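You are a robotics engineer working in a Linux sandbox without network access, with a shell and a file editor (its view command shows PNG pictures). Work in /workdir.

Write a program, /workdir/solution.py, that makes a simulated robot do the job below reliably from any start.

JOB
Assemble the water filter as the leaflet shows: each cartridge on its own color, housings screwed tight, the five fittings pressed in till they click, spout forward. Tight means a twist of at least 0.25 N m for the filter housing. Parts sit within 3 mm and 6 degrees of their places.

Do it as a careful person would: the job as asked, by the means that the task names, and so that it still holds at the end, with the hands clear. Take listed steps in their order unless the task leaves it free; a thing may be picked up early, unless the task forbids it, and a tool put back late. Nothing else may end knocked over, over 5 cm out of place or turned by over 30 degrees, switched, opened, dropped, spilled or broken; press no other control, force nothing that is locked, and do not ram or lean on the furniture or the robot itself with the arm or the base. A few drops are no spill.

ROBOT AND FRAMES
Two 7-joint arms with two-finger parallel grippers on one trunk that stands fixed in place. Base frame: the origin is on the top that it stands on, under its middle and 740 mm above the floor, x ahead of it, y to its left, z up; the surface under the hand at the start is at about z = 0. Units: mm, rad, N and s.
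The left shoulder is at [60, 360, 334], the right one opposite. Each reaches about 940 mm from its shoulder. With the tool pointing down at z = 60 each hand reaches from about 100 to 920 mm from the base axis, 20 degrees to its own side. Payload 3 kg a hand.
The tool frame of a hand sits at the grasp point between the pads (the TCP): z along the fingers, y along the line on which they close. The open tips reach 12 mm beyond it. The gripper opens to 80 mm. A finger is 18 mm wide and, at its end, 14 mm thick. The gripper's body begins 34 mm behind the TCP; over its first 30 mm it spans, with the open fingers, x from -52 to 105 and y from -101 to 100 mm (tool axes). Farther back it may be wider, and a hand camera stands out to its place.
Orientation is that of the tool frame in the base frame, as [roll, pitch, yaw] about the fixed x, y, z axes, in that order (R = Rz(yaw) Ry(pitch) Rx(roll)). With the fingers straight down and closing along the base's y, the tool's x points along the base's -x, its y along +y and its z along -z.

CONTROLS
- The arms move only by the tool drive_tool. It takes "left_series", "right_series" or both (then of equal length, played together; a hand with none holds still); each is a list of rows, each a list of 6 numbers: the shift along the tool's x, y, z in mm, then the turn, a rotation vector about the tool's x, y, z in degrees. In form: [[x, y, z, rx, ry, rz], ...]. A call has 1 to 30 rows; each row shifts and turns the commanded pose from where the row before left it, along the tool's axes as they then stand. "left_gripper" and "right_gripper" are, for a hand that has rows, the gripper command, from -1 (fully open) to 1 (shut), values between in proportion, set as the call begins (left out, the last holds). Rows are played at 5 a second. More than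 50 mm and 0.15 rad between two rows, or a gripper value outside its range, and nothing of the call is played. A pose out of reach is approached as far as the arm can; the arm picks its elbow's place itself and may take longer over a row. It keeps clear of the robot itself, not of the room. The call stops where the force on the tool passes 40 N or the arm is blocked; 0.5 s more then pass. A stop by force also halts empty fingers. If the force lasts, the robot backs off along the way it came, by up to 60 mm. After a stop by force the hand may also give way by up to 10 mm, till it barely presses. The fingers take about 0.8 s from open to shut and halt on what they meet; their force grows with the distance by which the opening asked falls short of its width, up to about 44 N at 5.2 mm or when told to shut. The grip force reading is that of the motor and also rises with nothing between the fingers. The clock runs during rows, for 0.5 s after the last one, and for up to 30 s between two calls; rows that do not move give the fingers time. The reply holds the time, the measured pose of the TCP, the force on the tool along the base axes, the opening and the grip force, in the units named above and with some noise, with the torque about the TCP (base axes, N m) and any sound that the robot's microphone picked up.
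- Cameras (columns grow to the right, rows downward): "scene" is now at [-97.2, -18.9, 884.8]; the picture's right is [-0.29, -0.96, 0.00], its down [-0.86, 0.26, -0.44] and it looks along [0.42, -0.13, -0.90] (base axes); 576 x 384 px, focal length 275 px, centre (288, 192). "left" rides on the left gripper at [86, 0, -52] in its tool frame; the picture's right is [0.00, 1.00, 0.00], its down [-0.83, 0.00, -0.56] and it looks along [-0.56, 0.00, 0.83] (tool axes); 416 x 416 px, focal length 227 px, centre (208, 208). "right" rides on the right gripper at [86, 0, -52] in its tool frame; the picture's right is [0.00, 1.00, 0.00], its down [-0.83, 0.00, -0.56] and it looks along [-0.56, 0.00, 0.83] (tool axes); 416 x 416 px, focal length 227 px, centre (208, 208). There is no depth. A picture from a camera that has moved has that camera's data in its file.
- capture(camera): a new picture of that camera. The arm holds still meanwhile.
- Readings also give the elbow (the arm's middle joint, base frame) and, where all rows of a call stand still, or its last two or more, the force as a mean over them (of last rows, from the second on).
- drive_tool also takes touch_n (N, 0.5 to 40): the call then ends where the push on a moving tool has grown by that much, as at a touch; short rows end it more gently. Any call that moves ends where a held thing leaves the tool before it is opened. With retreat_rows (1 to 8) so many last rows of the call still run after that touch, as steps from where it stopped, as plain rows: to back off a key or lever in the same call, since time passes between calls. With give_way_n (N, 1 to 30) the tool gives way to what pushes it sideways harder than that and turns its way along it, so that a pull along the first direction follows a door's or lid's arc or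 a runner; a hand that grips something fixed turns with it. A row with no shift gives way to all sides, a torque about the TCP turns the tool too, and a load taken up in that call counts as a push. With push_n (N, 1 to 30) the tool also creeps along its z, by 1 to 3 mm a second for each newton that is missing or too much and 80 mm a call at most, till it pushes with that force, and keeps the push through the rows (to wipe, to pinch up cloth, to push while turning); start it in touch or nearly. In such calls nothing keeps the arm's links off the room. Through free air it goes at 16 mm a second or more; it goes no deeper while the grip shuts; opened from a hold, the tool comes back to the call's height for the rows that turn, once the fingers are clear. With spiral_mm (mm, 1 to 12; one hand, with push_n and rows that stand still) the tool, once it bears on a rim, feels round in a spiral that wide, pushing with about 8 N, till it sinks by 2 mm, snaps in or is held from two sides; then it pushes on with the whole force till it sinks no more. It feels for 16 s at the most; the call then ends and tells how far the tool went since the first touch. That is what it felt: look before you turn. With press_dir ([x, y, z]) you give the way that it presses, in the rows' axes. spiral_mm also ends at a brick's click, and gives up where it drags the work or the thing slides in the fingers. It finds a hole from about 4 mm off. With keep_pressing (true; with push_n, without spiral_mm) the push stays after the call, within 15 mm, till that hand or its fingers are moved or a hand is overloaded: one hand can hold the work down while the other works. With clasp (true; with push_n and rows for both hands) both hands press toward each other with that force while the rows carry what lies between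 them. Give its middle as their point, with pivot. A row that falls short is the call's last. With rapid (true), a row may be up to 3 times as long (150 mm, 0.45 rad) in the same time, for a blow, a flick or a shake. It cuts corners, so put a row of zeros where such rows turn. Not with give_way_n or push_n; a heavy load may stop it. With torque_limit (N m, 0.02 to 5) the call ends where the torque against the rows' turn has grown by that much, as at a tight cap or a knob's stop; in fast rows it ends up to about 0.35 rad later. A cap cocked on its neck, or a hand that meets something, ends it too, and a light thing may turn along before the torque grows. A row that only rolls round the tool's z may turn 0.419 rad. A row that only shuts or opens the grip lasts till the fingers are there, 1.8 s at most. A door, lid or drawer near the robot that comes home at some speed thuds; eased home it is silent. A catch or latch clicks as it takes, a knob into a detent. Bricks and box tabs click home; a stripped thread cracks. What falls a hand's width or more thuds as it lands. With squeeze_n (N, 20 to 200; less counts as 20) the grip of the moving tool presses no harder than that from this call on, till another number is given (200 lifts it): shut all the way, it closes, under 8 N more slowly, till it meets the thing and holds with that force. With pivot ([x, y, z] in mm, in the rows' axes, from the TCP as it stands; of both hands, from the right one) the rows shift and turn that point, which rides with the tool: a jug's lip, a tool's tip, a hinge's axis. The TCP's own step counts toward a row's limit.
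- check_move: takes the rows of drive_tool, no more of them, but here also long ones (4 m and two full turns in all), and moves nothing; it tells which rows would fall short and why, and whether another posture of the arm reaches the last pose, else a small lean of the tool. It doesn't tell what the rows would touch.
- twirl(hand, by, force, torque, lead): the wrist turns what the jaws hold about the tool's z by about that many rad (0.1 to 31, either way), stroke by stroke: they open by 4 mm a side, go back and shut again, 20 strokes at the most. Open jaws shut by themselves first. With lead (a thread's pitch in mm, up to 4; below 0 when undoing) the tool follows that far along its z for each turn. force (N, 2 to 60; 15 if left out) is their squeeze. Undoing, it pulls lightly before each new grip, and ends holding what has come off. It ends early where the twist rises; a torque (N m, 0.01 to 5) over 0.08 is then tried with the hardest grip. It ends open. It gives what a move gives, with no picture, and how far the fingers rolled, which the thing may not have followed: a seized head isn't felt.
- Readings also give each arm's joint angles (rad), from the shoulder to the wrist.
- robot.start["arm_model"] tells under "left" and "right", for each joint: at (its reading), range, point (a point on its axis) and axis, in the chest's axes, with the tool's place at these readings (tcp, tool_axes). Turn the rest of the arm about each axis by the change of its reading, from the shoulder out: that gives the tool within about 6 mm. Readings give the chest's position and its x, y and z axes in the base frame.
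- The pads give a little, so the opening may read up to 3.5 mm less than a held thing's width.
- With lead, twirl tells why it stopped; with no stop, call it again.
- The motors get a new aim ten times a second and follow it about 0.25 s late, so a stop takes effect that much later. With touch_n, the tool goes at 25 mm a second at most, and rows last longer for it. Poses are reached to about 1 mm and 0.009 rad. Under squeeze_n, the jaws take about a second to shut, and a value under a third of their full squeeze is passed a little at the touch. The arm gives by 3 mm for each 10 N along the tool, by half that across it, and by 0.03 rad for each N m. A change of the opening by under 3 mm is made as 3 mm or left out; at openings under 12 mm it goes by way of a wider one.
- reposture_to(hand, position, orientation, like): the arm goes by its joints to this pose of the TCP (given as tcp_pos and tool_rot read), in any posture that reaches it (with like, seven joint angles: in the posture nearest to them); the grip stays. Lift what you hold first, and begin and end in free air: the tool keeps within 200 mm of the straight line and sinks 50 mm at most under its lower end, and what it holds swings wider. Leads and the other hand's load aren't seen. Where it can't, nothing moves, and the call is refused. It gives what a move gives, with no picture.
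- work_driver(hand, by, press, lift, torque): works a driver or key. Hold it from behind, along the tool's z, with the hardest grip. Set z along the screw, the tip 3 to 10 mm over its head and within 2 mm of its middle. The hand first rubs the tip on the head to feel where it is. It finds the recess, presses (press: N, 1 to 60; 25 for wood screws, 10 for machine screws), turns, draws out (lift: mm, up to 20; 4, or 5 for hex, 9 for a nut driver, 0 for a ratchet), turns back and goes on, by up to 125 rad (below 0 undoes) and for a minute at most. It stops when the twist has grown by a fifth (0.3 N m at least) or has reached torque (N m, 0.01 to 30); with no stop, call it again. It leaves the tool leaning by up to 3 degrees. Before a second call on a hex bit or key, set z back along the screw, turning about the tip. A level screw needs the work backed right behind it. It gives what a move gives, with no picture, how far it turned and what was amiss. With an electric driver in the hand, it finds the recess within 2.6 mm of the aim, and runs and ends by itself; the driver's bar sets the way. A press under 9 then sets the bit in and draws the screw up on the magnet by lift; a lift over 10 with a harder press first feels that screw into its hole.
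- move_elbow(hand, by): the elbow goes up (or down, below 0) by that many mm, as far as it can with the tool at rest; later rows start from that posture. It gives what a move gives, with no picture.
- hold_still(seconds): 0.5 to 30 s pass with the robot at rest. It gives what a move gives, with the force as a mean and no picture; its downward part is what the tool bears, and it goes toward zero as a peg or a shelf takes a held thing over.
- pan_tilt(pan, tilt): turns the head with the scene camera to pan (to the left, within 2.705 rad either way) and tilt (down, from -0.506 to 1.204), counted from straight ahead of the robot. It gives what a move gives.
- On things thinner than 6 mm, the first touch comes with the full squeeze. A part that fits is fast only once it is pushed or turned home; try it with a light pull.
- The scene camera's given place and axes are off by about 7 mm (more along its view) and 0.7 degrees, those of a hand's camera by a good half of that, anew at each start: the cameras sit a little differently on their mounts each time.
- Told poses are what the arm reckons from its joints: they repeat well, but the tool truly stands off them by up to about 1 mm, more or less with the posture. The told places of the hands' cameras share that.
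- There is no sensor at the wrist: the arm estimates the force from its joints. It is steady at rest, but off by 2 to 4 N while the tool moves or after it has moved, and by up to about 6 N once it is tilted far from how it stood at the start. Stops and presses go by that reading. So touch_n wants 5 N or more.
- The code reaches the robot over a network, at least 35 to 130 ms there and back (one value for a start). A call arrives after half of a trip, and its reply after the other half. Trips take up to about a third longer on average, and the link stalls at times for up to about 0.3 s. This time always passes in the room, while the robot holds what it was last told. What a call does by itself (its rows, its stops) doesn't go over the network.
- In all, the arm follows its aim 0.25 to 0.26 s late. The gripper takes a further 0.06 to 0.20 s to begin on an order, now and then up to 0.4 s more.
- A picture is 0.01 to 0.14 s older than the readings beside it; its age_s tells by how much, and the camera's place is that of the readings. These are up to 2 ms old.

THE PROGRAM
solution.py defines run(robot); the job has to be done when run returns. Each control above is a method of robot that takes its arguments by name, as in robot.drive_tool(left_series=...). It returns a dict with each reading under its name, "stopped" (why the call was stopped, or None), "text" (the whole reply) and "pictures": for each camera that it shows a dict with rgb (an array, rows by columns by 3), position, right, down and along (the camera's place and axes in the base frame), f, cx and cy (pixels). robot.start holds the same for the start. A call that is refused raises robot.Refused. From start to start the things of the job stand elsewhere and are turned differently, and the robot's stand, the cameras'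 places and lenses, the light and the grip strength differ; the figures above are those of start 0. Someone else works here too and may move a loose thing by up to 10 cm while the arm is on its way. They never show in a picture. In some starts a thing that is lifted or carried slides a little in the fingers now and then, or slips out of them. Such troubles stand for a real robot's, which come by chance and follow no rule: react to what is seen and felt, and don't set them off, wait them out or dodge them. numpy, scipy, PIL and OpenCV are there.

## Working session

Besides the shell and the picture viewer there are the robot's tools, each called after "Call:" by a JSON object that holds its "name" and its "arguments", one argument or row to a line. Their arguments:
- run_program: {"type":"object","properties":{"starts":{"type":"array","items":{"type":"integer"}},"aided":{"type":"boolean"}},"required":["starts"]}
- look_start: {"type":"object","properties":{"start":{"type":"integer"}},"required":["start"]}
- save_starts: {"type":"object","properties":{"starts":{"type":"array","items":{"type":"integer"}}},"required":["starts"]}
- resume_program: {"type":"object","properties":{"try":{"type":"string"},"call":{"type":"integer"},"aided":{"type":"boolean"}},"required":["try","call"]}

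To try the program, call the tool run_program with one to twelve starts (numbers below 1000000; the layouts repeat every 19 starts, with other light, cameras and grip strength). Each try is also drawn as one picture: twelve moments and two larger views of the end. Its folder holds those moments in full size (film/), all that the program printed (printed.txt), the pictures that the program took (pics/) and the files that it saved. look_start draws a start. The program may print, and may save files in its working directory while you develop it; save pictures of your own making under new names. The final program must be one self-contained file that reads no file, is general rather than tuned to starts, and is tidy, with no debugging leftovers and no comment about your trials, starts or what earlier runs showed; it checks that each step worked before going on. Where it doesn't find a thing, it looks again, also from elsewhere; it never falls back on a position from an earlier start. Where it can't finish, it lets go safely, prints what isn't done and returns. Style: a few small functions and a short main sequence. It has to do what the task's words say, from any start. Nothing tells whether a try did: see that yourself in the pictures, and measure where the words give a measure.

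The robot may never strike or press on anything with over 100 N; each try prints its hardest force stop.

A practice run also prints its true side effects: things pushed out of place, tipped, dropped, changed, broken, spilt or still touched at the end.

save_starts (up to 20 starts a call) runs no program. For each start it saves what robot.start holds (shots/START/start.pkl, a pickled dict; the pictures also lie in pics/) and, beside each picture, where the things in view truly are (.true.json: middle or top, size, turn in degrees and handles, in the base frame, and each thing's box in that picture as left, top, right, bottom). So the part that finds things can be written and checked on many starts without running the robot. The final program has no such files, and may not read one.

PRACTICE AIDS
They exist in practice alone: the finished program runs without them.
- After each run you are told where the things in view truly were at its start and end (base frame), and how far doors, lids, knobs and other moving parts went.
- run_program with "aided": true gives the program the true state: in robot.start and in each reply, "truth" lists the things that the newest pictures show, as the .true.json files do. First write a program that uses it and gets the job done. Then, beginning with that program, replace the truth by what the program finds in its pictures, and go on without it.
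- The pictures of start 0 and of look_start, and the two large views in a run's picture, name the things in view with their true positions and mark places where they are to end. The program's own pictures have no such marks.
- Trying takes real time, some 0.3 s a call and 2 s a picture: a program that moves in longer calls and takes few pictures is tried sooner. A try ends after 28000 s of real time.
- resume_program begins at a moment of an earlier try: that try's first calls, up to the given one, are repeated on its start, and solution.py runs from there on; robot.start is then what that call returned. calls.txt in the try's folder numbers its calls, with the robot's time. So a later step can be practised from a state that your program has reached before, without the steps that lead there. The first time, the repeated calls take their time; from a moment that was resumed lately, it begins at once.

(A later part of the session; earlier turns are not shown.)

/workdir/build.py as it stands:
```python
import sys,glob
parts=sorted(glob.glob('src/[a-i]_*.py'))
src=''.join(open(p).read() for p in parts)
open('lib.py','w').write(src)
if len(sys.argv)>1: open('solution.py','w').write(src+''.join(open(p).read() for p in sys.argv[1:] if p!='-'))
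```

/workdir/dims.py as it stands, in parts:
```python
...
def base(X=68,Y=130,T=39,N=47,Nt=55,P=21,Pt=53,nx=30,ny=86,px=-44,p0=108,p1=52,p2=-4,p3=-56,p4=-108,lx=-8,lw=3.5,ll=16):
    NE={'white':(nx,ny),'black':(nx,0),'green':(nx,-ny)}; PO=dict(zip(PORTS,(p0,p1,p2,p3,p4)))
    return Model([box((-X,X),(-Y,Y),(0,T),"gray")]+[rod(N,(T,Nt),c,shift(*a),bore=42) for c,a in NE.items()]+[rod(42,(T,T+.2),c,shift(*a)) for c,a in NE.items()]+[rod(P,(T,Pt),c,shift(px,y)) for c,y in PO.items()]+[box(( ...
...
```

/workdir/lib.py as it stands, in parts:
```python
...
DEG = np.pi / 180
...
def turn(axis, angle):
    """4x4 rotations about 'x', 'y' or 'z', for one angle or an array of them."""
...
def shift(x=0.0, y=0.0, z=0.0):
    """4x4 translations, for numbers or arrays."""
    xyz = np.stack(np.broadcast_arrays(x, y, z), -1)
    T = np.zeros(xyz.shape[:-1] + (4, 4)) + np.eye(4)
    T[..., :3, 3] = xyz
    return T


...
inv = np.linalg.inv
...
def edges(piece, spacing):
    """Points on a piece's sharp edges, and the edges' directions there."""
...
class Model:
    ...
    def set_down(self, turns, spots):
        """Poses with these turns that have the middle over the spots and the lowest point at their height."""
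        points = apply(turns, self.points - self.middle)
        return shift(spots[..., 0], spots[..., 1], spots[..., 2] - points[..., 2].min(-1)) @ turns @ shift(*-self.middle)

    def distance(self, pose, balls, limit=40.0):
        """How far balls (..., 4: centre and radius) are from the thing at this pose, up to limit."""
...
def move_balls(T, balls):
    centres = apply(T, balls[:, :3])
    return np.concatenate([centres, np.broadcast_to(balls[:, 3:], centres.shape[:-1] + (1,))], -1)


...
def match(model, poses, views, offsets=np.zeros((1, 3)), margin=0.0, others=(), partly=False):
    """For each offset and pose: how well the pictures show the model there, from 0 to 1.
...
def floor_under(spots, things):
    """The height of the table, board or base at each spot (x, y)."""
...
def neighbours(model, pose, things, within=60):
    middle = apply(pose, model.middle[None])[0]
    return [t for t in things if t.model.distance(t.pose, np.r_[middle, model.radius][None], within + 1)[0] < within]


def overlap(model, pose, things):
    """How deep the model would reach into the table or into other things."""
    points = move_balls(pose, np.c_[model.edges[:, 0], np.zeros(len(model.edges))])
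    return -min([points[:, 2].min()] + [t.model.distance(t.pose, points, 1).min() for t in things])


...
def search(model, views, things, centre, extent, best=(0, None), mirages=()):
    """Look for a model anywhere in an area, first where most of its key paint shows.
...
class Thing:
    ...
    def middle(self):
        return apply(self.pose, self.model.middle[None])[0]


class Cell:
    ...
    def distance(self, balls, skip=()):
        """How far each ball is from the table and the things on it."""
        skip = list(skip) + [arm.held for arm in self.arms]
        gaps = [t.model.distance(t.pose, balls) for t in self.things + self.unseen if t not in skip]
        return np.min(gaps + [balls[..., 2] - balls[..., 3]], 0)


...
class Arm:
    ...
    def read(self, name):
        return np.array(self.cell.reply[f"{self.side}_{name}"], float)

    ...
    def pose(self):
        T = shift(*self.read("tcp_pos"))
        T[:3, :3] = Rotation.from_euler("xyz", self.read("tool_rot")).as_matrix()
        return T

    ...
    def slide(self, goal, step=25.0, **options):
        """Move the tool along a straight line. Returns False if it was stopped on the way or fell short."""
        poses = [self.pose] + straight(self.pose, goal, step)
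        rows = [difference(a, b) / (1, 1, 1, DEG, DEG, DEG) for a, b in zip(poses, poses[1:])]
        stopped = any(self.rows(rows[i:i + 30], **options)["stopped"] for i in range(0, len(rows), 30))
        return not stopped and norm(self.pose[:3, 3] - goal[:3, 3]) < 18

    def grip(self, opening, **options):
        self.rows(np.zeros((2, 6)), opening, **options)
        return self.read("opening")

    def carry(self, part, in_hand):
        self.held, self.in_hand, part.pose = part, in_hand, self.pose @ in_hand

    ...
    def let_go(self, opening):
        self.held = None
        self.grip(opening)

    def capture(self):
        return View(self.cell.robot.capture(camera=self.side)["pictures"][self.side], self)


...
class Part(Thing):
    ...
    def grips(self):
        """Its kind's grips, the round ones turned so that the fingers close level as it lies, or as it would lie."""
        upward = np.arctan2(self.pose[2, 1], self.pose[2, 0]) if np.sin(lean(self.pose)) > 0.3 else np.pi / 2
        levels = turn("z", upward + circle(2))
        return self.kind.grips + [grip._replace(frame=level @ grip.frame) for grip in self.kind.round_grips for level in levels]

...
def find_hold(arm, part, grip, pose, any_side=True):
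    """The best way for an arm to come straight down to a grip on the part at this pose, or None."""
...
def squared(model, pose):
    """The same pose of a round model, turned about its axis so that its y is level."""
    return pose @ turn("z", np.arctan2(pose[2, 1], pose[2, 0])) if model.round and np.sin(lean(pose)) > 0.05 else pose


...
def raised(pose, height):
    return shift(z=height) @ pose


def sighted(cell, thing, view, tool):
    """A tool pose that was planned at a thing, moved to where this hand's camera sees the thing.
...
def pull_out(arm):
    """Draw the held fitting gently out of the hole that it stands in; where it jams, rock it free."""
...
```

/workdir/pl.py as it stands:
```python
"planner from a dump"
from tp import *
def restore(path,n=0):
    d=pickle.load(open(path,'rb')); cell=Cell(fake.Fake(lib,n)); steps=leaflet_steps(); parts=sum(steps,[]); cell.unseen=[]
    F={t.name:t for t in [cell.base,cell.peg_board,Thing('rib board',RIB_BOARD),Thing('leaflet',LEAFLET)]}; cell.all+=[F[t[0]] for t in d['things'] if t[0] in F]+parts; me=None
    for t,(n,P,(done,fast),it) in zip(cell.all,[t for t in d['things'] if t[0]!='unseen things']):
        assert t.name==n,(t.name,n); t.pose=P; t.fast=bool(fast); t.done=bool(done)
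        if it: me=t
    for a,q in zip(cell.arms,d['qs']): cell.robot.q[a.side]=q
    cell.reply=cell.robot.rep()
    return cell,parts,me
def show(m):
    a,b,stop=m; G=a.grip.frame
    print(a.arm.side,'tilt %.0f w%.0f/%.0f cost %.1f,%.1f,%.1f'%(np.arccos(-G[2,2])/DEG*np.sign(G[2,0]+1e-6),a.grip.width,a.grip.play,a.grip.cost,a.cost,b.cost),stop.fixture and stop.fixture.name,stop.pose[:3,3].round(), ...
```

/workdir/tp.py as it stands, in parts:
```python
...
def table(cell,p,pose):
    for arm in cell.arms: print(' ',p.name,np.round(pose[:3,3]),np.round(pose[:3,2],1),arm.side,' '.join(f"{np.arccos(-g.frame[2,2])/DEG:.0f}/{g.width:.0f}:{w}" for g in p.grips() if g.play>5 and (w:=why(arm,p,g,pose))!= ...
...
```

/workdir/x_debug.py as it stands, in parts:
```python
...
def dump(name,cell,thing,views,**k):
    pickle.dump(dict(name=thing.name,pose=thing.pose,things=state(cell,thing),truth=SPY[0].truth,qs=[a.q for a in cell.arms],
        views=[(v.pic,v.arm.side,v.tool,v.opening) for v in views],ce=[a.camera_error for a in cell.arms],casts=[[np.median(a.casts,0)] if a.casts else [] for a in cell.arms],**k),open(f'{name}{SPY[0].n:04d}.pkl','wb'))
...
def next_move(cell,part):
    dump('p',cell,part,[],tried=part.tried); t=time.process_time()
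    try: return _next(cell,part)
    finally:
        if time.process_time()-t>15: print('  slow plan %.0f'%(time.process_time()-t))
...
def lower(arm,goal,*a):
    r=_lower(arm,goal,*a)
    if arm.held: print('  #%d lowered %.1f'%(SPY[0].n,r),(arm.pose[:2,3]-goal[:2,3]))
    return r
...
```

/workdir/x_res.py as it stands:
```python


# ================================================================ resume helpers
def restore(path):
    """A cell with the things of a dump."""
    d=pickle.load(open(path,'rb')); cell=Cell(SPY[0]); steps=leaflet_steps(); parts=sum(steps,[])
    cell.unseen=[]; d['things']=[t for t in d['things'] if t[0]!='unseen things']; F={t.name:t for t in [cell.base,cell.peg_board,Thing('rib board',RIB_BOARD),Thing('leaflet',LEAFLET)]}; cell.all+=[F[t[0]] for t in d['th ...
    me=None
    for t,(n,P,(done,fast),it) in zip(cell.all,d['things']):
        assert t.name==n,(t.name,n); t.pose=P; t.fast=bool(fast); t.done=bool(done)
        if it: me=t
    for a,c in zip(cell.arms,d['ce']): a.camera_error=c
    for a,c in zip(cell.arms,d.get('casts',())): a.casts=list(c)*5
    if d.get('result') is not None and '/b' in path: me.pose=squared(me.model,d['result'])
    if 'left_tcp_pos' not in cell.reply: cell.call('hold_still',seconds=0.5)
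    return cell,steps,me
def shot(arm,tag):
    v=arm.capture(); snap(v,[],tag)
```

```bash
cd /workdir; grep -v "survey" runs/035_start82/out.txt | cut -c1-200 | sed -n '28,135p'
```

```text
  #200 lowered -0.4 [0.6 0.5]
 #207 refit filter base 0.50>0.51 by [-0.4  0.3  0. ] 0.2deg; at [305. 150.  32.] lean 0 hd 0 err [-0.2  0.4 -0.5] tilt 0 yaw 0
 #207 see seal ring 0.54 at [335. 236.  41.] lean 0 err [ 0.   1.3 -0.7] tilt 0 
 #212 see filter housing 0.55 at [442.  24.  28.] lean 90 err [ 0.7  1.2 -0.5] tilt 90 
#212 t379 MOVE filter housing: left tilt -70 w56/10 cost 0.6,0.9,0.0 rise 56,56 -> None [628. 548.  29.] lean 90
 #221 refit filter housing 0.41>0.59 by [ 0.  -1.1  0. ] 0.0deg; at [442.  23.  28.] lean 90 err [ 0.8  0.1 -0.5] tilt 90
  #238 t423 drive l [563.6 578.1  37.7] F [ 2. -0.  0.] op 54.3 stopped in row 6: touch
  #238 lowered 10.7 [0.5 1.9]
 #246 see sediment cartridge 0.58 at [465. 395.  49.] lean 0 err [-0.5  0.3 -0. ] tilt 0 
#246 t436 MOVE sediment cartridge: right tilt 30 w37/10 cost 0.3,0.0,0.0 rise 56,56 -> filter base [335. 236.  39.] lean 0
 #256 refit sediment cartridge 0.47>0.63 by [1.  0.3 0. ] 0.0deg; at [466. 396.  49.] lean 0 err [ 0.5  0.5 -0. ] tilt 0
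  #263 t470 repos r [424.9 358.  142. ] F [-1.  0.  0.] op 0.0 stopped: the held thing left the tool
  #263 SETBACK it slipped out of the fingers
sediment cartridge: it slipped out of the fingers
 #289 see sediment cartridge 0.10 at [411. 359.  53.] lean 28 err [-88.  -31.   24.2] tilt 91 
 #296 see sediment cartridge 0.77 at [500. 390.  29.] lean 90 err [ 0.6 -0.4 -0.3] tilt 91 (170, 170)
 #303 see sediment cartridge 0.70 at [499. 390.  29.] lean 90 err [ 0.1 -0.  -0.3] tilt 91 
 #311 see carbon cartridge 0.49 at [492. 266.  19.] lean 90 err [ 0.4 13.3 -0.3] tilt 90 
 #318 see carbon cartridge 0.71 at [492. 253.  19.] lean 90 err [ 0.4 -0.5 -0.3] tilt 90 
carbon cartridge: no way of gripping it was found
 #343 see mineral cartridge 0.76 at [328. 635.  19.] lean 90 err [-0.4 -0.   0.7] tilt 90 
#343 t615 MOVE mineral cartridge: left tilt -45 w37/10 cost 0.4,0.0,1.5 rise 44,44 -> None [390. 510.  10.] lean 0
 #349 refit mineral cartridge 0.68>0.83 by [-0.  -1.2  0. ] 0.0deg; at [328. 634.  19.] lean 90 err [-0.4 -1.2  0.7] tilt 90
  #363 t648 drive l [390.4 509.9  71.4] F [-2.  1.  2.] op 36.7 stopped in row 9: touch
  #363 lowered 5.5 [-0.  -0.1]
 #369 see mineral cartridge 0.76 at [390. 510.  49.] lean 0 err [ 0.2 -0.4 -0. ] tilt 0 
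#369 t656 MOVE mineral cartridge: left tilt 30 w37/10 cost 0.3,0.0,0.0 rise 56,56 -> filter base [335.  64.  39.] lean 0
 #374 refit mineral cartridge 0.65>0.72 by [-0.9  0.2  0. ] 0.0deg; at [389. 510.  49.] lean 0 err [-0.7 -0.2 -0. ] tilt 0
 #384 refit filter base 0.62>0.69 by [-0.5  0.5  0. ] 0.0deg; at [305. 150.  32.] lean 0 hd -0 err [-0.4  0.5 -0.5] tilt 0 yaw 0
  #387 lowered 2.6 [-0.   0.7]
  #388 t689 drive28 l [335.7  64.6 102.3] F [-5.  6. 28.] op 36.7 
 #396 refit filter base 0.58>0.57 by [ 0.  -0.1  0. ] 0.0deg; at [305. 150.  32.] lean 0 hd -0 err [ 0.2 -0.1 -0.5] tilt 0 yaw 0
 #396 see mineral cartridge 0.74 at [336.  64.  78.] lean 0 err [-0.3 -0.3 -0.5] tilt 0 
 #403 see sediment cartridge 0.71 at [499. 390.  29.] lean 90 err [-0.1  0.1 -0.3] tilt 91 
#403 t710 MOVE sediment cartridge: left tilt 60 w37/10 cost 0.5,1.0,0.1 rise 44,128 -> None [120.  30.   0.] lean 0
 #407 refit sediment cartridge 0.46>0.48 by [ 0.4 -0.9  0. ] 0.0deg; at [499. 389.  29.] lean 90 err [ 0.3 -0.8 -0.3] tilt 91
  #423 t743 drive l [120.   29.5  63.2] F [-2. -1.  2.] op 36.7 stopped in row 8: touch
  #423 lowered 6.7 [-0.  -0.4]
 #432 see sediment cartridge 0.70 at [120.  30.  39.] lean 0 err [ 0.7 -0.5  0. ] tilt 180 
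#432 t759 MOVE sediment cartridge: right tilt 30 w37/10 cost 0.3,0.0,0.0 rise 128,56 -> filter base [335. 236.  39.] lean 0
 #441 refit sediment cartridge 0.52>0.76 by [0.6 2.1 0. ] 0.0deg; at [120.  32.  39.] lean 0 err [1.3 1.7 0. ] tilt 180
  #448 t790 repos r [194.5 143.  197.2] F [-2.  0.  1.] op 0.0 heard: thud stopped: the held thing left the tool
  #448 SETBACK it slipped out of the fingers
sediment cartridge: it slipped out of the fingers
 #472 see sediment cartridge 0.01 at [194. 143.  39.] lean 0 err [  20.2 -105.    20. ] tilt 90 
 #478 see sediment cartridge 0.80 at [174. 250.  19.] lean 90 err [ 0.2  2.  -0.3] tilt 90 (170, 170)
 #482 see sediment cartridge 0.49 at [174. 248.  19.] lean 90 err [-0.2 -0.1 -0.3] tilt 90 
 #488 see carbon cartridge 0.70 at [493. 255.  19.] lean 90 err [ 0.6  2.2 -0.3] tilt 90 
carbon cartridge: no way of gripping it was found
 #512 see sediment cartridge 0.50 at [174. 248.  19.] lean 90 err [-0.  -0.  -0.3] tilt 90 
sediment cartridge: no way of gripping it was found
 #536 see carbon cartridge 0.70 at [492. 253.  19.] lean 90 err [ 0.1 -0.5 -0.3] tilt 90 
carbon cartridge: no way of gripping it was found
 #559 see sediment cartridge 0.57 at [174. 249.  19.] lean 90 err [-0.2  0.9 -0.3] tilt 90 
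sediment cartridge: no way of gripping it was found
 #583 see carbon cartridge 0.67 at [492. 253.  19.] lean 90 err [ 0.3 -0.4 -0.3] tilt 90 
carbon cartridge: no way of gripping it was found
 #606 see sediment cartridge 0.57 at [174. 249.  19.] lean 90 err [-0.   1.4 -0.3] tilt 90 
sediment cartridge: no way of gripping it was found
 #630 see carbon cartridge 0.69 at [492. 253.  19.] lean 90 err [ 0.1 -0.5 -0.3] tilt 90 
carbon cartridge: no way of gripping it was found
 #653 see sediment cartridge 0.56 at [174. 249.  19.] lean 90 err [ 0.2  1.2 -0.3] tilt 90 
sediment cartridge: no way of gripping it was found
 #676 see carbon cartridge 0.68 at [492. 253.  19.] lean 90 err [ 0.3 -0.3 -0.3] tilt 90 
carbon cartridge: no way of gripping it was found
 #699 see sediment cartridge 0.57 at [174. 249.  19.] lean 90 err [ 0.3  1.2 -0.3] tilt 90 
sediment cartridge: no way of gripping it was found
 #723 see carbon cartridge 0.69 at [492. 253.  19.] lean 90 err [ 0.3 -0.4 -0.3] tilt 90 
carbon cartridge: no way of gripping it was found
 #746 see sediment cartridge 0.59 at [174. 249.  19.] lean 90 err [ 0.1  1.2 -0.3] tilt 90 
sediment cartridge: no way of gripping it was found
 #770 see carbon cartridge 0.70 at [492. 253.  19.] lean 90 err [ 0.3 -0.4 -0.3] tilt 90 
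carbon cartridge: no way of gripping it was found
 #793 see sediment cartridge 0.58 at [174. 249.  19.] lean 90 err [ 0.   1.4 -0.3] tilt 90 
sediment cartridge: no way of gripping it was found
 #817 see carbon cartridge 0.69 at [492. 253.  19.] lean 90 err [ 0.1 -0.2 -0.3] tilt 90 
carbon cartridge: no way of gripping it was found
 #840 see sediment cartridge 0.57 at [174. 249.  19.] lean 90 err [ 0.2  1.3 -0.3] tilt 90 
sediment cartridge: no way of gripping it was found
 #863 see carbon cartridge 0.70 at [492. 253.  19.] lean 90 err [ 0.4 -0.2 -0.3] tilt 90 
carbon cartridge: no way of gripping it was found
  #879 SETBACK a step of the leaflet could not be finished
Stopped: a step of the leaflet could not be finished
Not done: sediment cartridge, carbon cartridge, filter housing, filter housing, filter housing, inlet elbow, pressure gauge, flush stopper, tap knob, filter spout
END t1612 real 1916 cpu 371
```

```bash
cd /workdir && grep -v "survey" runs/035_start86/out.txt | grep -n "elbow\|SETBACK\|lowered\|drive" | cut -c1-220 | sed -n '/MOVE inlet/,$p' | head -70
```

```text
106:#543 t1097 MOVE inlet elbow: left tilt 110 w34/10 cost 0.8,0.0,0.0 rise 44,44 -> None [432. 530.  19.] lean 90
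107: #546 refit inlet elbow 0.69>0.75 by [-0.6 -0.8  0. ] 0.0deg; at [ 160. -163.    9.] lean 90 hd 115 err [-0.7  0.   0. ] tilt 90 yaw 27
108:  #562 t1128 drive l [447.8 501.7  28. ] F [-0.  0.  2.] op 33.1 stopped in row 7: touch
109:  #562 lowered 8.8 [-0.1 -0.6]
110: #573 see inlet elbow 0.61 at [438. 510.  19.] lean 90 hd -136 err [-1.1 -0.2 -0. ] tilt 90 yaw 135 
111:#573 t1146 MOVE inlet elbow: left tilt 60 w34/10 cost 0.5,1.8,0.3 rise 44,44 -> peg board [318. -80.  14.] lean 0
112: #579 refit inlet elbow 0.48>0.58 by [0.2 1.1 0. ] 0.0deg; at [438. 511.  19.] lean 90 hd -136 err [-0.9  1.  -0. ] tilt 90 yaw 135
114:  #598 t1189 drive l [328.2 -81.9  57. ] F [1. 0. 4.] op 33.2 stopped in row 6: touch
115:  #598 lowered 15.9 [-0.3 -0.3]
116:  #599 t1195 drive8 l [329.3 -79.6  49.6] F [0. 0. 4.] op 33.1 the left went: [1.2, 2.2, -7.2] stopped in row 8: sank/held
117: #613 see inlet elbow 0.60 at [326. -76.  34.] lean 0 hd 34 err [-0.6 -0.5 -0.7] tilt 0 yaw -56 
118:#613 t1218 MOVE inlet elbow: right tilt -10 w34/10 cost 0.1,1.0,2.9 rise 44,44 -> filter base [260. 258.  41.] lean 0
119: #622 refit inlet elbow 0.11>0.61 by [2.3 4.1 0. ] 0.0deg; at [329. -71.  34.] lean 0 hd 34 err [ 1.7  3.6 -0.7] tilt 0 yaw -56
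121:  #639 t1265 drive r [260.6 266.6  73. ] F [-0.  1.  1.] op 33.8 stopped in row 14: touch
122:  #639 lowered 5.4 [-0.2  0.5]
123:  #640 t1268 drive22 r [260.9 265.5  71.1] F [ -1. -12.  23.] op 33.8 heard: snap
125: #651 see inlet elbow 0.57 at [260. 266.  61.] lean 0 hd 98 err [ 0.6  0.7 -1. ] tilt 0 yaw 11 
126:  #651 SETBACK it has snapped in askew
127:inlet elbow: it has snapped in askew
132:  #709 t1388 drive r [258.9 202.9  82.9] F [-1.  4. -1.] op 36.9 stopped in row 7: touch
133:  #709 lowered 15.6 [-0.7  0.3]
134:  #710 t1392 drive20 r [260.  200.9  70.6] F [-2.  3. -0.] op 36.9 the right went: [0.9, -2.1, -12.0] heard: snap stopped in row 8: sank/held
140:  #768 t1550 drive r [ 546.3 -251.    17.1] F [0. 0. 1.] op 31.4 stopped in row 8: touch
141:  #768 lowered 7.5 [ 0.4 -0.6]
145:  #800 t1607 drive l [131.2 -43.8  16.4] F [1. 1. 5.] op 31.8 stopped in row 7: touch
146:  #800 lowered 7.5 [-0.3 -1. ]
151:  #829 t1655 drive l [252.8 140.8  70.8] F [0. 1. 4.] op 20.6 stopped in row 13: touch
152:  #829 lowered 4.3 [-0.1  0.1]
153:  #830 t1658 drive22 l [252.9 141.1  69.5] F [ 2.  6. 21.] op 20.5 heard: snap
160:  #896 t1774 drive r [257.6  92.4  78.2] F [-3.  2. -1.] op 28.4 stopped in row 7: touch
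161:  #896 lowered 13.7 [ 0.1 -0.1]
162:  #897 t1777 drive20 r [257.6  91.5  67.6] F [-2.  3. -2.] op 28.3 the right went: [-0.4, -0.2, -9.6] heard: snap stopped in row 8: sank/held
166: #919 see inlet elbow 0.60 at [259. 265.  62.] lean 0 hd 99 err [ 0.3 -0.2 -0.3] tilt 0 yaw 11 
167:  #919 SETBACK it has snapped in askew
168:inlet elbow: it has snapped in askew
170: #947 see inlet elbow 0.74 at [259. 265.  62.] lean 0 hd 100 err [-0.2 -0.2  0.1] tilt 0 yaw 11 
171:  #947 SETBACK it has snapped in askew
172:inlet elbow: it has snapped in askew
174: #977 see inlet elbow 0.74 at [258. 265.  63.] lean 0 hd 100 err [-0.5 -0.1  0.6] tilt 0 yaw 11 
175:  #977 SETBACK it has snapped in askew
176:inlet elbow: it has snapped in askew
178: #1006 see inlet elbow 0.72 at [258. 265.  62.] lean 0 hd 101 err [-0.5 -0.3  0.4] tilt 0 yaw 11 
179:  #1006 SETBACK it has snapped in askew
180:inlet elbow: it has snapped in askew
182: #1035 see inlet elbow 0.72 at [259. 265.  63.] lean 0 hd 100 err [-0.5 -0.2  0.8] tilt 0 yaw 11 
183:  #1035 SETBACK it has snapped in askew
184:inlet elbow: it has snapped in askew
186: #1063 see inlet elbow 0.73 at [258. 265.  63.] lean 0 hd 100 err [-0.6 -0.3  0.6] tilt 0 yaw 11 
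187:  #1063 SETBACK it has snapped in askew
188:inlet elbow: it has snapped in askew
190: #1092 see inlet elbow 0.72 at [258. 265.  62.] lean 0 hd 101 err [-0.6 -0.3  0.4] tilt 0 yaw 11 
191:  #1092 SETBACK it has snapped in askew
192:inlet elbow: it has snapped in askew
194: #1120 see inlet elbow 0.73 at [259. 265.  62.] lean 0 hd 100 err [-0.2 -0.5  0.1] tilt 0 yaw 11 
195:  #1120 SETBACK it has snapped in askew
196:inlet elbow: it has snapped in askew
198: #1149 see inlet elbow 0.73 at [259. 265.  62.] lean 0 hd 100 err [-0.4 -0.2  0.4] tilt 0 yaw 11 
199:  #1149 SETBACK it has snapped in askew
200:inlet elbow: it has snapped in askew
201:  #1166 SETBACK a step of the leaflet could not be finished
203:Not done: inlet elbow, filter spout
```

```bash
cd /workdir && grep -n "" runs/035_start86/out.txt | grep -A14 "#613 t1218" | cut -c1-220; ls runs/035_start86/v06[0-5]*; ls runs/035_start82/p0*.pkl | tr '\n' ' '; cat mont.py
```

```text
137:#613 t1218 MOVE inlet elbow: right tilt -10 w34/10 cost 0.1,1.0,2.9 rise 44,44 -> filter base [260. 258.  41.] lean 0
138: #622 refit inlet elbow 0.11>0.61 by [2.3 4.1 0. ] 0.0deg; at [329. -71.  34.] lean 0 hd 34 err [ 1.7  3.6 -0.7] tilt 0 yaw -56
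139: #636 refit filter base 0.28>0.35 by [-0.  2.  0.] 0.5deg; at [304. 152.  31.] lean 0 hd -1 err [ 0.2  4.2 -0.5] tilt 0 yaw -1
140:  #639 t1265 drive r [260.6 266.6  73. ] F [-0.  1.  1.] op 33.8 stopped in row 14: touch
141:  #639 lowered 5.4 [-0.2  0.5]
142:  #640 t1268 drive22 r [260.9 265.5  71.1] F [ -1. -12.  23.] op 33.8 heard: snap
143: #651 refit filter base 0.29>0.36 by [ 0.2 -2.5  0. ] 0.5deg; at [304. 148.  31.] lean 0 hd -1 err [ 0.4 -0.2 -0.5] tilt 0 yaw -1
144: #651 see inlet elbow 0.57 at [260. 266.  61.] lean 0 hd 98 err [ 0.6  0.7 -1. ] tilt 0 yaw 11 
145:  #651 SETBACK it has snapped in askew
146:inlet elbow: it has snapped in askew
147: #669 survey filter base 0.37 [303. 149.  32.] lean 0 
148: #669 survey peg board 0.40 [ 355. -155.   13.] lean 0 
149: #669 survey pressure gauge 0.67 [ 259. -305.   17.] lean 0 
150: #669 survey tap knob 0.51 [ 325. -279.   26.] lean 0 
151: #669 survey flush stopper 0.66 [ 155. -234.   10.] lean 82 
runs/035_start86/v0606.jpg
runs/035_start86/v0610.jpg
runs/035_start86/v0613.jpg
runs/035_start86/v0622.jpg
runs/035_start86/v0636.jpg
runs/035_start86/v0644.jpg
runs/035_start86/v0648.jpg
runs/035_start86/v0651.jpg
runs/035_start86/v0656.jpg
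runs/035_start86/v0658.jpg
runs/035_start82/p0054.pkl runs/035_start82/p0095.pkl runs/035_start82/p0139.pkl runs/035_start82/p0181.pkl runs/035_start82/p0246.pkl runs/035_start82/p0318.pkl runs/035_start82/p0343.pkl runs/035_start82/p0369.pkl runs/035_start82/p0403.pkl runs/035_start82/p0432.pkl runs/035_start82/p0488.pkl runs/035_start82/p0512.pkl runs/035_start82/p0536.pkl runs/035_start82/p0559.pkl runs/035_start82/p0583.pkl runs/035_start82/p0606.pkl runs/035_start82/p0630.pkl runs/035_start82/p0653.pkl runs/035_start82/p0676.pkl runs/035_start82/p0699.pkl runs/035_start82/p0723.pkl runs/035_start82/p0746.pkl runs/035_start82/p0770.pkl runs/035_start82/p0793.pkl runs/035_start82/p0817.pkl runs/035_start82/p0840.pkl runs/035_start82/p0863.pkl import sys,cv2,numpy as np
def mont(files,out,cols=3,scale=1.0,rot=False):
    ims=[]
    for f in files:
        im=cv2.imread(f) if isinstance(f,str) else f
        if rot: im=np.ascontiguousarray(im[::-1,::-1])
        im=cv2.resize(im,None,fx=scale,fy=scale,interpolation=cv2.INTER_CUBIC)
        if isinstance(f,str): cv2.putText(im,f.split('/')[-1],(4,14),0,.5,(0,255,255),1)
        ims.append(im)
    h=max(i.shape[0] for i in ims); w=max(i.shape[1] for i in ims)
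    rows=(len(ims)+cols-1)//cols
    M=np.zeros((rows*h,cols*w,3),np.uint8)
    for k,i in enumerate(ims): M[k//cols*h:k//cols*h+i.shape[0],k%cols*w:k%cols*w+i.shape[1]]=i
    cv2.imwrite(out,M)
if __name__=='__main__':
    mont(sys.argv[5:],sys.argv[1],int(sys.argv[2]),float(sys.argv[3]),sys.argv[4]=='1')
```

```bash
cd /workdir && export OMP_NUM_THREADS=1 && cat > t82.py <<'EOF'
from pl import *
for f in ('p0318','p0512'):
    cell,parts,me=restore(f'runs/035_start82/{f}.pkl',6); print(f,me.name,me.middle().round(),me.pose[:3,2].round(2))
    print([(t.name,t.middle().round(),round(float(t.model.distance(t.pose,np.c_[me.model.edges[:,0]@me.pose[:3,:3].T+me.pose[:3,3],np.zeros(len(me.model.edges))]).min()),1)) for t in neighbours(me.model,me.pose,cell.things,130) if t is not me])
    table(cell,me,me.pose)
EOF
python3 t82.py
```

```text
p0318 carbon cartridge [492. 253.  19.] [-0.01 -1.    0.  ]
[('filter base', array([305., 150.,  32.]), 40.0), ('leaflet', array([645., 150., 132.]), 37.0), ('rib board', array([346., 445.,   9.]), 12.2), ('seal ring', array([335., 236.,  42.]), 40.0), ('seal ring', array([335., 150.,  42.]), 40.0), ('sediment cartridge', array([499., 390.,  29.]), 40.0)]
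  carbon cartridge [493. 292.  19.] [-0. -1.  0.] left 90/37:leaflet-9 75/37:leaflet-10 60/37:leaflet-15 45/37:leaflet-20 60/37:leaflet-15 75/37:leaflet-10 90/37:leaflet-9
  carbon cartridge [493. 292.  19.] [-0. -1.  0.] right 90/37:leaflet-9 75/37:leaflet-10 60/37:leaflet-15 45/37:leaflet-20 60/37:leaflet-15 75/37:leaflet-10 90/37:leaflet-9
p0512 sediment cartridge [174. 248.  19.] [-0.14 -0.99  0.  ]
[('pedestal', array([ 22., 360., 135.]), 38.5), ('filter base', array([305., 150.,  32.]), 40.0), ('rib board', array([346., 445.,   9.]), 20.7), ('seal ring', array([335., 236.,  42.]), 40.0), ('seal ring', array([335., 150.,  42.]), 40.0)]
  sediment cartridge [179. 287.  19.] [-0.1 -1.   0. ] left 90/37:base-2 75/37:base-5 60/37:base-1 45/37:base-11 60/37:base-1 75/37:base-5 90/37:base-2
  sediment cartridge [179. 287.  19.] [-0.1 -1.   0. ] right 90/37:base-2 75/37:base-5 60/37:base-1 45/37:base-11 60/37:base-1 75/37:base-5 90/37:base-2
```

```bash
cd /workdir && python3 mont.py v/m.png 3 0.6 0 runs/035_start86/v0613.jpg runs/035_start86/v0622.jpg runs/035_start86/v0636.jpg runs/035_start86/v0644.jpg runs/035_start86/v0648.jpg runs/035_start86/v0651.jpg; sed -n '623,642p' runs/035_start86/calls.txt | cut -c1-220
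```

```text
623 1236.7 s drive_tool
624 1238.6 s drive_tool
625 1240.4 s drive_tool
626 1241.6 s drive_tool
627 1244.2 s drive_tool
628 1245.3 s drive_tool
629 1252.0 s reposture_to
630 1253.2 s reposture_to
631 1254.3 s reposture_to
632 1255.6 s reposture_to
633 1256.8 s reposture_to
634 1258.0 s reposture_to
635 1259.3 s reposture_to
636 1259.4 s capture
637 1260.4 s drive_tool
638 1261.8 s drive_tool
639 1265.4 s drive_tool
640 1267.6 s drive_tool
641 1269.6 s drive_tool
642 1270.8 s drive_tool
```

View /workdir/v/m.png

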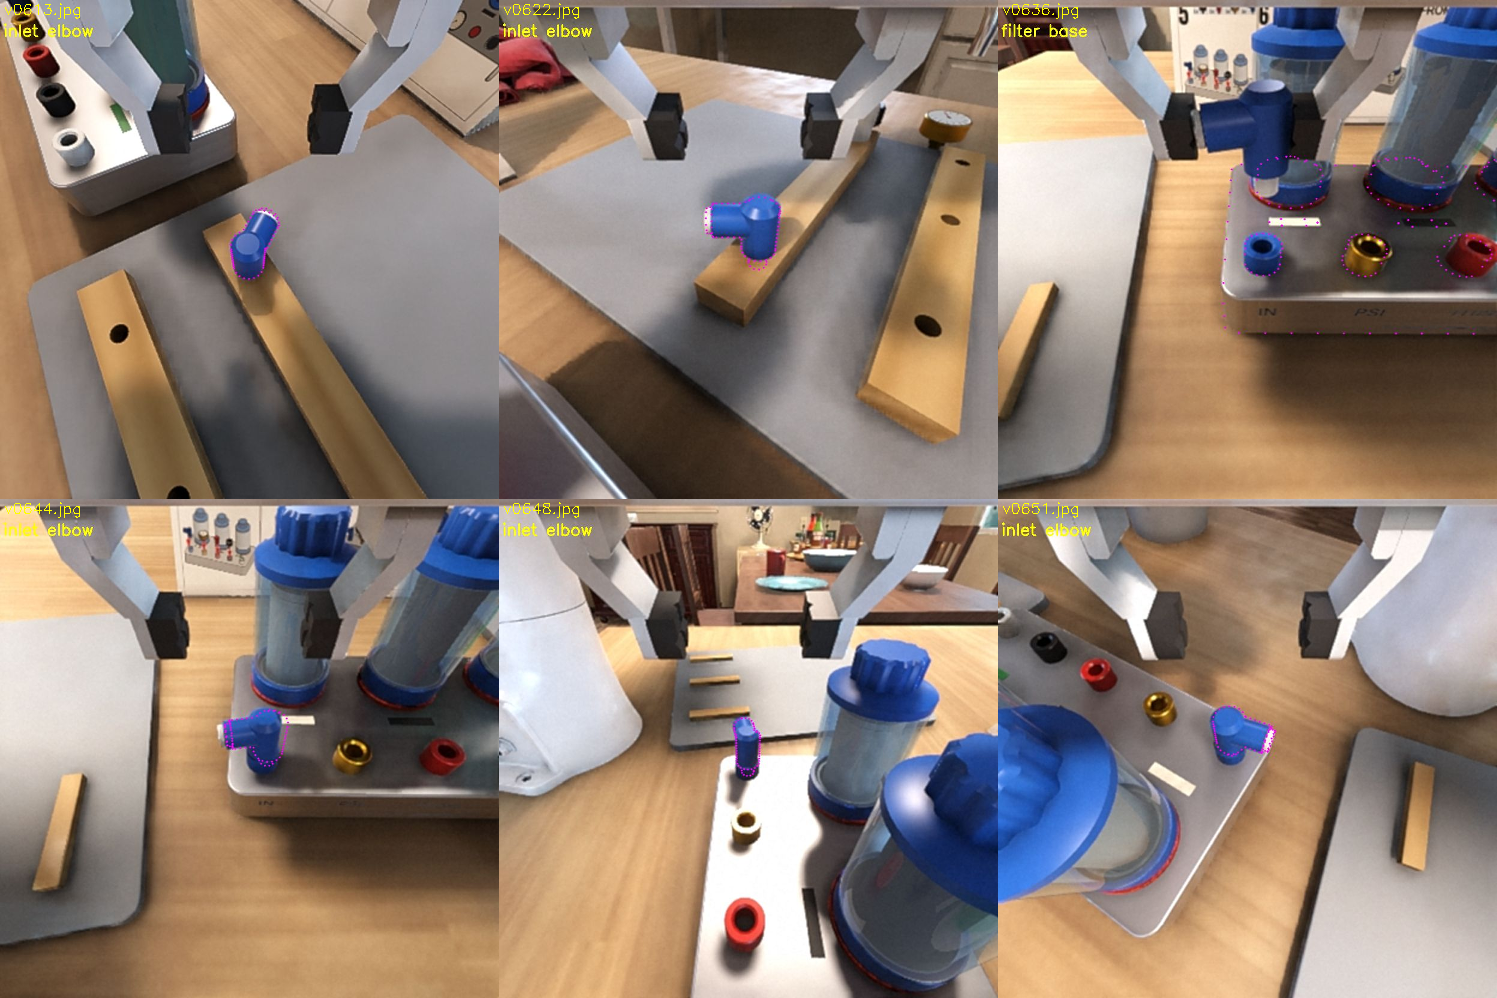

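```bash
cd /workdir && cat > el.py <<'EOF'
import glob,re
for f in sorted(glob.glob('runs/0[23][3-9]_start*/out.txt')+glob.glob('runs/031_start*/out.txt')):
    L=open(f).read().split('\n'); ops=[]; cur=None; out=''
    for i,l in enumerate(L):
        m=re.search(r'(MOVE|REFASTEN) ([a-z ]+?)(:| fast)',l)
        if m: cur=m.group(2); tag=(re.search(r'(left|right) tilt (-?\d+) w(\d+)',l) or [0,'R','',''])
        if m and cur=='inlet elbow': out+=f" | {tag[1][0]}{tag[2]}w{tag[3]}"+('>base' if 'filter base' in l else '>H' if 'peg board' in l else ''); seen=0
        if cur=='inlet elbow':
            m=re.search(r'drive(\d*) .* op ([\d.]+)',l)
            if m and not seen: out+=' '+m.group(2); seen=1
            if m and 'snap' in l: out+=' snap'+m.group(1)
            m=re.search(r'see inlet elbow .* lean 0 hd (-?\d+).* yaw (-?\d+)',l)
            if m and ('>base' in out.split('|')[-1] or 'Rw' in out.split('|')[-1]) and 'hd' not in out.split('|')[-1]: out+=f' hd{int(m.group(1))-90} true{m.group(2)}'
    print(f[5:17],out[-150:])
EOF
python3 el.py
```

```text
023_start21/  | r90w40 40.3 | r60w34>H 33.1 | r-10w34>base 33.8 snap20 hd0 true0
023_start22/  | l115w39 15.9 | l60w34>H 33.2 | r-10w34>base 34.0 snap22 hd-2 true-2
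023_start24/  | l115w18 16.6 | l90w40 40.1 | l60w34>H 33.3 | r-10w34>base 34.0 snap22 hd0 true-1
023_start25/ 
023_start28/ 
023_start29/  | l-92w35 33.1 | l-45w34>H 33.1 | r-10w34>base 33.6 snap20 hd0 true-1
023_start31/  | l90w40 40.3 | l60w34>H 33.3 | r-10w34>base 33.9 snap22 hd-2 true-2
023_start32/  | l-110w34 33.6 | r-45w34>H 33.1 | r45w34>base 33.1 snap20 hd-2 true-2
023_start33/  | l-65w18 16.9 | r-45w34>H 33.1 | r32w34>base 34.2 snap22 hd-3 true-3
023_start35/  | r90w40 40.2 | r-60w34 33.1 | l-45w34 33.1 | r60w34>H 33.1 | l-10w34>base 33.9 snap20 hd1 true0
023_start36/  | r90w40 40.3 | l-45w34 33.3 | l-45w34 33.3 | r-45w34 33.3 | r60w34>H 33.3 | r45w34>H 33.0 | r45w18>base 16.8 | Rw 33.9 snap22 hd1 true0
023_start37/  | l90w40 40.2 | l60w34>H 33.2 | r32w34>base 33.7 snap20 hd0 true0
024_start35/ 
025_start35/ 
026_start38/  | r90w18 16.5 | r60w34>H 33.3 | r-10w34>base 33.9 snap20 hd9 true10
026_start39/  | l-75w34 33.2 | l60w34>H 33.2 | r-10w34>base 34.0 snap30 hd-2 true-2
026_start42/  | l-90w18 16.6 | l60w34>H 33.3 | r45w34>base 33.1 snap20 hd2 true2
026_start44/  | l90w40 | l60w34>H 33.1 | r-10w34>base 33.9 snap22 hd1 true0
026_start45/  | l123w35 33.3 | l60w34>H 33.3 | r-10w34>base 34.1 snap30 hd1 true0
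026_start46/ 4>H 33.2 | l0w34>H 34.0 | r149w34 33.6 | r60w34>H 33.2 | l149w34 33.4 | r-45w34>H | r90w40 40.1 | r60w34>H 33.2 | r-10w34>base 33.8 snap20 hd-2 true-4
026_start47/  | l60w34>H 33.4 | r-10w34>base 34.2 snap20 hd2 true1
026_start49/  | l-90w18 16.8 | r60w34>H 33.4 | l20w34>H | r32w34>base 33.6 snap20 hd-1 true0
026_start53/  | r-112w39 31.6 | r-60w34 33.2 | l-45w34 33.2 | r60w34>H 33.4 | r-10w34>base 34.0 snap22 hd0 true0
026_start54/  | r90w40 40.3 | r90w40 40.3 | r90w40 40.3 | r90w40 40.0 | r60w34>H 33.1 | l-10w34>base 33.8 snap20 hd2 true1
026_start55/  | r90w40 40.3 | r60w34>H 33.3 | l-10w34>base 33.9 snap20 hd2 true2
026_start56/  | l90w40 40.1 | l60w34>H 33.1 | r32w34>base 33.7 snap20 hd0 true-1
027_start57/  | r90w18 16.7 | l90w40 40.3 | r-45w34>H 33.2 | r60w18>base 16.5 hd-4 true-4 | Rw 16.7 snap22 hd-2 true-2
027_start58/ 
027_start59/  | l90w40 40.2 | l90w40 40.2 | l90w40 40.2 | l90w40 40.0 | l60w34>H 33.2 | r-10w34>base 33.8 snap22
027_start60/  | l115w39 16.1 | l60w34>H 33.0 | r-10w34>base 34.1 snap22 hd-1 true0
027_start61/  | l-90w18 28.6 | l90w40 40.0 | r60w34>H 33.2 | r32w34>base 33.8 snap22 hd0 true0
027_start62/  | l-103w41 37.8 | l60w34>H 33.3 | r-20w34>base 33.9 snap30 hd-2 true-1
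027_start63/  | l-65w18 16.6 | r-45w34>H 33.3 | r-10w34>base 33.9 snap22 hd1 true2
027_start64/  | l-90w18 27.9 | l-90w18 27.5 | l121w35 33.7 | l60w34>H 33.3 | r-10w34>base 34.0 snap22 hd2 true3
027_start65/  | l60w34>H 33.4 | l10w34>H 34.0 | r-10w34>base 33.8 snap20 hd-2 true-2
027_start66/ 
027_start67/  | l122w36 33.4 | l60w34>H 33.1 | r-10w34>base 33.8 snap20 hd3 true0
027_start68/  | l-90w18 16.8 | r60w34>H 33.2 | l20w34>H 34.0 | r32w34>base 33.5 snap22 hd0 true0
028_start66/ 
029_start67/ 
031_start69/ | l90w40 40.2 | l90w40 40.2 | l90w40 40.2 | l90w40 40.2 | l90w40 40.2 | l90w40 40.0 | l90w40 40.2 | l60w34>H 33.4 | r-10w34>base 33.8 snap20 hd0 true0
031_start70/  | l-110w34 33.4 | r-45w34>H 33.4 | r60w34>H 33.2 | r32w34>base 33.4 snap22 hd-2 true-1
031_start71/  | l60w34>H 33.4 | l20w34>H 34.0 | r32w34>base hd-75 true-30 | r90w34 33.2 | r60w34>base 33.2 snap20 hd4 true-1
031_start72/  | r-109w38 | r90w40 40.0 | r60w34>H 33.1 | r32w34>base 33.8 | r45w18>base 16.5 hd1 true0 | Rw 34.0 snap22 hd0 true-1
031_start73/  | r90w40 40.0 | r60w34>H 33.3 | l-10w34>base 34.1 snap30 hd0 true0
031_start74/  | r90w40 49.7
031_start75/  | l90w40 40.0 | l60w34>H 33.3 | r32w34>base 33.9 snap22 hd0 true-1
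031_start76/ 
031_start77/  | r90w34 | r90w34 | l-75w34 33.4 | l60w34>H 33.4 | r-45w34>H 33.4 | r-10w34>base 33.8 snap20 hd-2 true-2
031_start78/  | l90w40 40.0 | l60w34>H 33.3 | r-10w34>base 34.1 snap22 hd-3 true-2
031_start79/  | l115w39 15.2 | l60w34>H | l-75w47 43.6 | l60w34>H 33.3 | r-10w34>base 34.0 snap22 hd1 true0
031_start80/ 
033_start72/ 
034_start72/ 
035_start81/  | l-103w40 33.1 | l60w34>H 33.1 | r-10w34>base 33.9 snap30 hd1 true0
035_start82/ 
035_start83/  | r-90w34 33.3 | l60w34>H 33.3 | r-10w34>base 33.9 snap22 hd-1 true-1
035_start84/  | l60w34>H 0.0 | l60w34>H 33.3 | r-10w34>base 33.7 snap20 hd-1 true0
035_start85/  | l60w34>H 33.4 | r-10w34>base 34.1 snap30 hd2 true1
035_start86/  | l110w34 33.1 | l60w34>H 33.2 | r-10w34>base 33.8 snap22 hd8 true11
035_start87/  | l-90w18 16.7 | r60w34>H 33.2 | l10w34>H | r60w34>H 33.2 | l-10w34>H 34.1 | r32w34>base 34.1 snap20 hd1 true2
035_start88/  | l90w40 40.3 | l60w34>H 33.3 | r-10w34>base 34.1 snap20 hd0 true0
035_start89/  | l-110w34 32.6 | r-45w34>H 33.2 | r45w34>base 33.1 snap22 hd-1 true0
035_start95/  | r90w18 16.8 | r-45w34>H 33.4 | r45w18>base 16.8 hd-2 true-2 | Rw 17.0 snap22 hd1 true0
035_start96/  | l-75w34 33.4 | l60w34>H 33.4 | r-10w34>base 34.0 snap20 hd0 true1
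035_start99/  | r-110w34 33.2 | r60w34>H 33.2 | r32w34>base 33.5 snap22 hd1 true0
```

```bash
cd /workdir && export OMP_NUM_THREADS=1 && cat > mc.py <<'EOF'
"where can a dropped part not be picked up?  mc.py kind count seed"
from pl import *
import glob,re,os
lib.locate=lambda c,p:None
kind,count,seed=sys.argv[1],int(sys.argv[2]),int(sys.argv[3]); R=np.random.default_rng(seed)
dumps=[]
for d in sorted(glob.glob('runs/035_start*')+glob.glob('runs/031_start7[03589]')):
    for l in open(d+'/out.txt'):
        m=re.match(r'#(\d+) t\d+ MOVE ([a-z ]+):',l)
        if m and kind in m.group(2) and os.path.exists(f'{d}/p{int(m.group(1)):04d}.pkl'): dumps.append((f'{d}/p{int(m.group(1)):04d}.pkl',int(d.split('start')[1])%19))
LEAN={'ring':[0],'cartridge':[90],'housing':[90],'elbow':[90,270],'gauge':[55,180],'stopper':[82],'knob':[90,180],'spout':[90,270]}[kind]
bad=[]; n=0; direct=0
while n<count:
    f,lay=dumps[R.integers(len(dumps))]; cell,parts,me=restore(f,lay)
    if kind not in me.name: continue
    spot=np.array([R.uniform(120,560),cell.base.pose[1,3]+R.uniform(-450,450)]); others=[t for t in cell.things if t is not me]
    T=turn('z',R.uniform(0,7))@turn('x',R.choice(LEAN)*DEG)
    P=me.model.set_down(T,np.r_[spot,floor_under(spot[None],others)])
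    if overlap(me.model,P,others)>0.5 or min(t.model.distance(t.pose,move_balls(shift(z=12)@P,me.kind.balls*(1,1,1,.8))).min() for t in others)<0: continue
    me.pose=squared(me.model,P); n+=1
    if any(find_hold(a,me,g,me.pose) for g in me.grips() for a in cell.arms): direct+=1; continue
    t=time.time()
    try: p,m=next_move(cell,me); r='own' if p is me else 'other'
    except Setback: r='NONE'; bad.append((f,lay,me.pose))
    rel=me.middle()-(0,cell.base.pose[1,3],0)
    print(kind,r,rel.round(),'axis',me.pose[:2,2].round(1),'%.0fs'%(time.time()-t),[t.name.split()[-1] for t in neighbours(me.model,me.pose,others,45)],flush=True)
print('==',kind,'n',n,'direct',direct,'none',len(bad),flush=True); pickle.dump(bad,open(f'v/bad_{kind}.pkl','wb'))
EOF
(for k in cartridge housing ring elbow gauge stopper knob spout; do python3 mc.py $k 100 1; done > v/mc1.txt 2>&1 &)
cat > x_e1.py <<'EOF'
def _run(robot):
    cell,steps,part=restore('/workdir/runs/035_start86/r0622.pkl')
    arm=cell.arms[1]; op=float(arm.read('opening')); T0=arm.pose; tool0=raised(T0,-44)
    def rd(tag):
        arm.capture(); t=[t for t in SPY[0].truth if t['name']==part.name]
        y=arm.pose[:3,1]; hy=np.arctan2(y[1],y[0])/DEG
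        print(tag,'F',arm.read('ft_force'),'op',arm.read('opening'),'hand y %.1f'%hy,[(x['centre'],x['tilt'],x['yaw']+90) for x in t]); return (t[0]['yaw']+90)*DEG if t else None
    h0=rd('hover')
    tool=sighted(cell,part,arm.capture(),tool0)
    lower(arm,tool); rd('down')
    arm.grip(0); rd('shut'); arm.carry(part,inv(arm.pose)@part.pose); here=arm.pose
    pull_out(arm); rd('pulled')
    arm.slide(here,1.5,touch_n=7); arm.let_go(op); h=rd('back')
    axis=shift(*(tool@inv(tool0)@part.pose)[:3,3])
    for dx,dy in ((0,0),(0,3),(0,-3),(3,0),(-3,0),(3,3),(-3,3),(3,-3),(-3,-3),(6,3),(-6,3),(6,-3),(-6,-3),(0,0)):
        T=axis@turn('z',h-h0)@inv(axis)@tool@shift(dx,dy)
        arm.slide(T,5); a=rd(f'at {dx},{dy}'); arm.grip(0); b=rd('   shut'); arm.grip(op); h=rd('   open'); print('   ==> twist %.0f'%((b-a)/DEG))
EOF
python3 build.py x_debug.py x_res.py x_e1.py
```

```text
(no output)
```

Call:
{"name": "resume_program", "arguments": {
  "try": "035_start86",
  "call": 622,
  "aided": true
}}

```text
start 86: the program ran to its end; ended at 1309 s after 97 calls; force stops 0; side effects: none; picture: runs/036_start86/film.png
truly, at the start (base frame, mm): sediment cartridge middle [464.0, 478.0, 49.0], turned 161.0 degrees; carbon cartridge middle [476.0, 233.0, 39.0], turned -179.0 degrees; seal ring middle [227.0, 385.0, 21.0], turned -81.0 degrees; mineral cartridge middle [352.0, 525.0, 49.0], turned 168.0 degrees; filter housing middle [506.0, 48.0, 29.0], turned -87.0 degrees; filter housing middle [430.0, -183.0, 39.0], turned -33.0 degrees; filter housing middle [479.0, -279.0, 38.0], turned 38.0 degrees; inlet elbow middle [161.0, -163.0, 9.0], turned -63.0 degrees; pressure gauge middle [260.0, -304.0, 18.0], turned 66.0 degrees; flush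 stopper middle [157.0, -234.0, 9.0], turned 176.0 degrees; tap knob middle [325.0, -279.0, 26.0], turned 86.0 degrees; filter spout middle [294.0, -240.0, 74.0], turned -90.0 degrees; water filter leaflet middle [645.0, 150.0, 133.0], turned -90.0 degrees; gray rib board middle [317.0, 490.0, 9.0], turned -81.0 degrees; red t-shirt middle [852.0, -188.0, 22.0], its own corners (two of the hem, then the upper outer ends) [[801.0, -195.0, 5.0], [820.0, -186.0, 2.0], [890.0, -245.0, 1.0], [768.0, -110.0, 1.0]], the middle of its top edge [900.0, -144.0, 2.0], 23% lying open; gray peg board middle [355.0, -155.0, 13.0], turned -90.0 degrees
truly, at the end (base frame, mm): sediment cartridge middle [335.0, 234.0, 78.0], turned -148.0 degrees; carbon cartridge middle [334.0, 148.0, 78.0], turned -140.0 degrees; mineral cartridge middle [333.0, 62.0, 78.0], turned 37.0 degrees; filter housing middle [333.0, 62.0, 96.0], turned 45.0 degrees; filter housing middle [335.0, 234.0, 96.0], turned -18.0 degrees; filter housing middle [334.0, 148.0, 96.0], turned 82.0 degrees; inlet elbow middle [328.0, -73.0, 35.0], turned -135.0 degrees; flush stopper middle [157.0, -234.0, 9.0], turned 176.0 degrees; tap knob middle [326.0, -277.0, 26.0], turned 86.0 degrees; filter spout middle [295.0, -238.0, 74.0], turned -91.0 degrees; gray peg board middle [357.0, -154.0, 13.0], turned -90.0 degrees; filter base middle [304.0, 148.0, 32.0], turned -91.0 degrees; water filter leaflet middle [645.0, 150.0, 133.0], turned -90.0 degrees
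END t1309 real 109 cpu 6 setbacks 0    ==> twist 0
```

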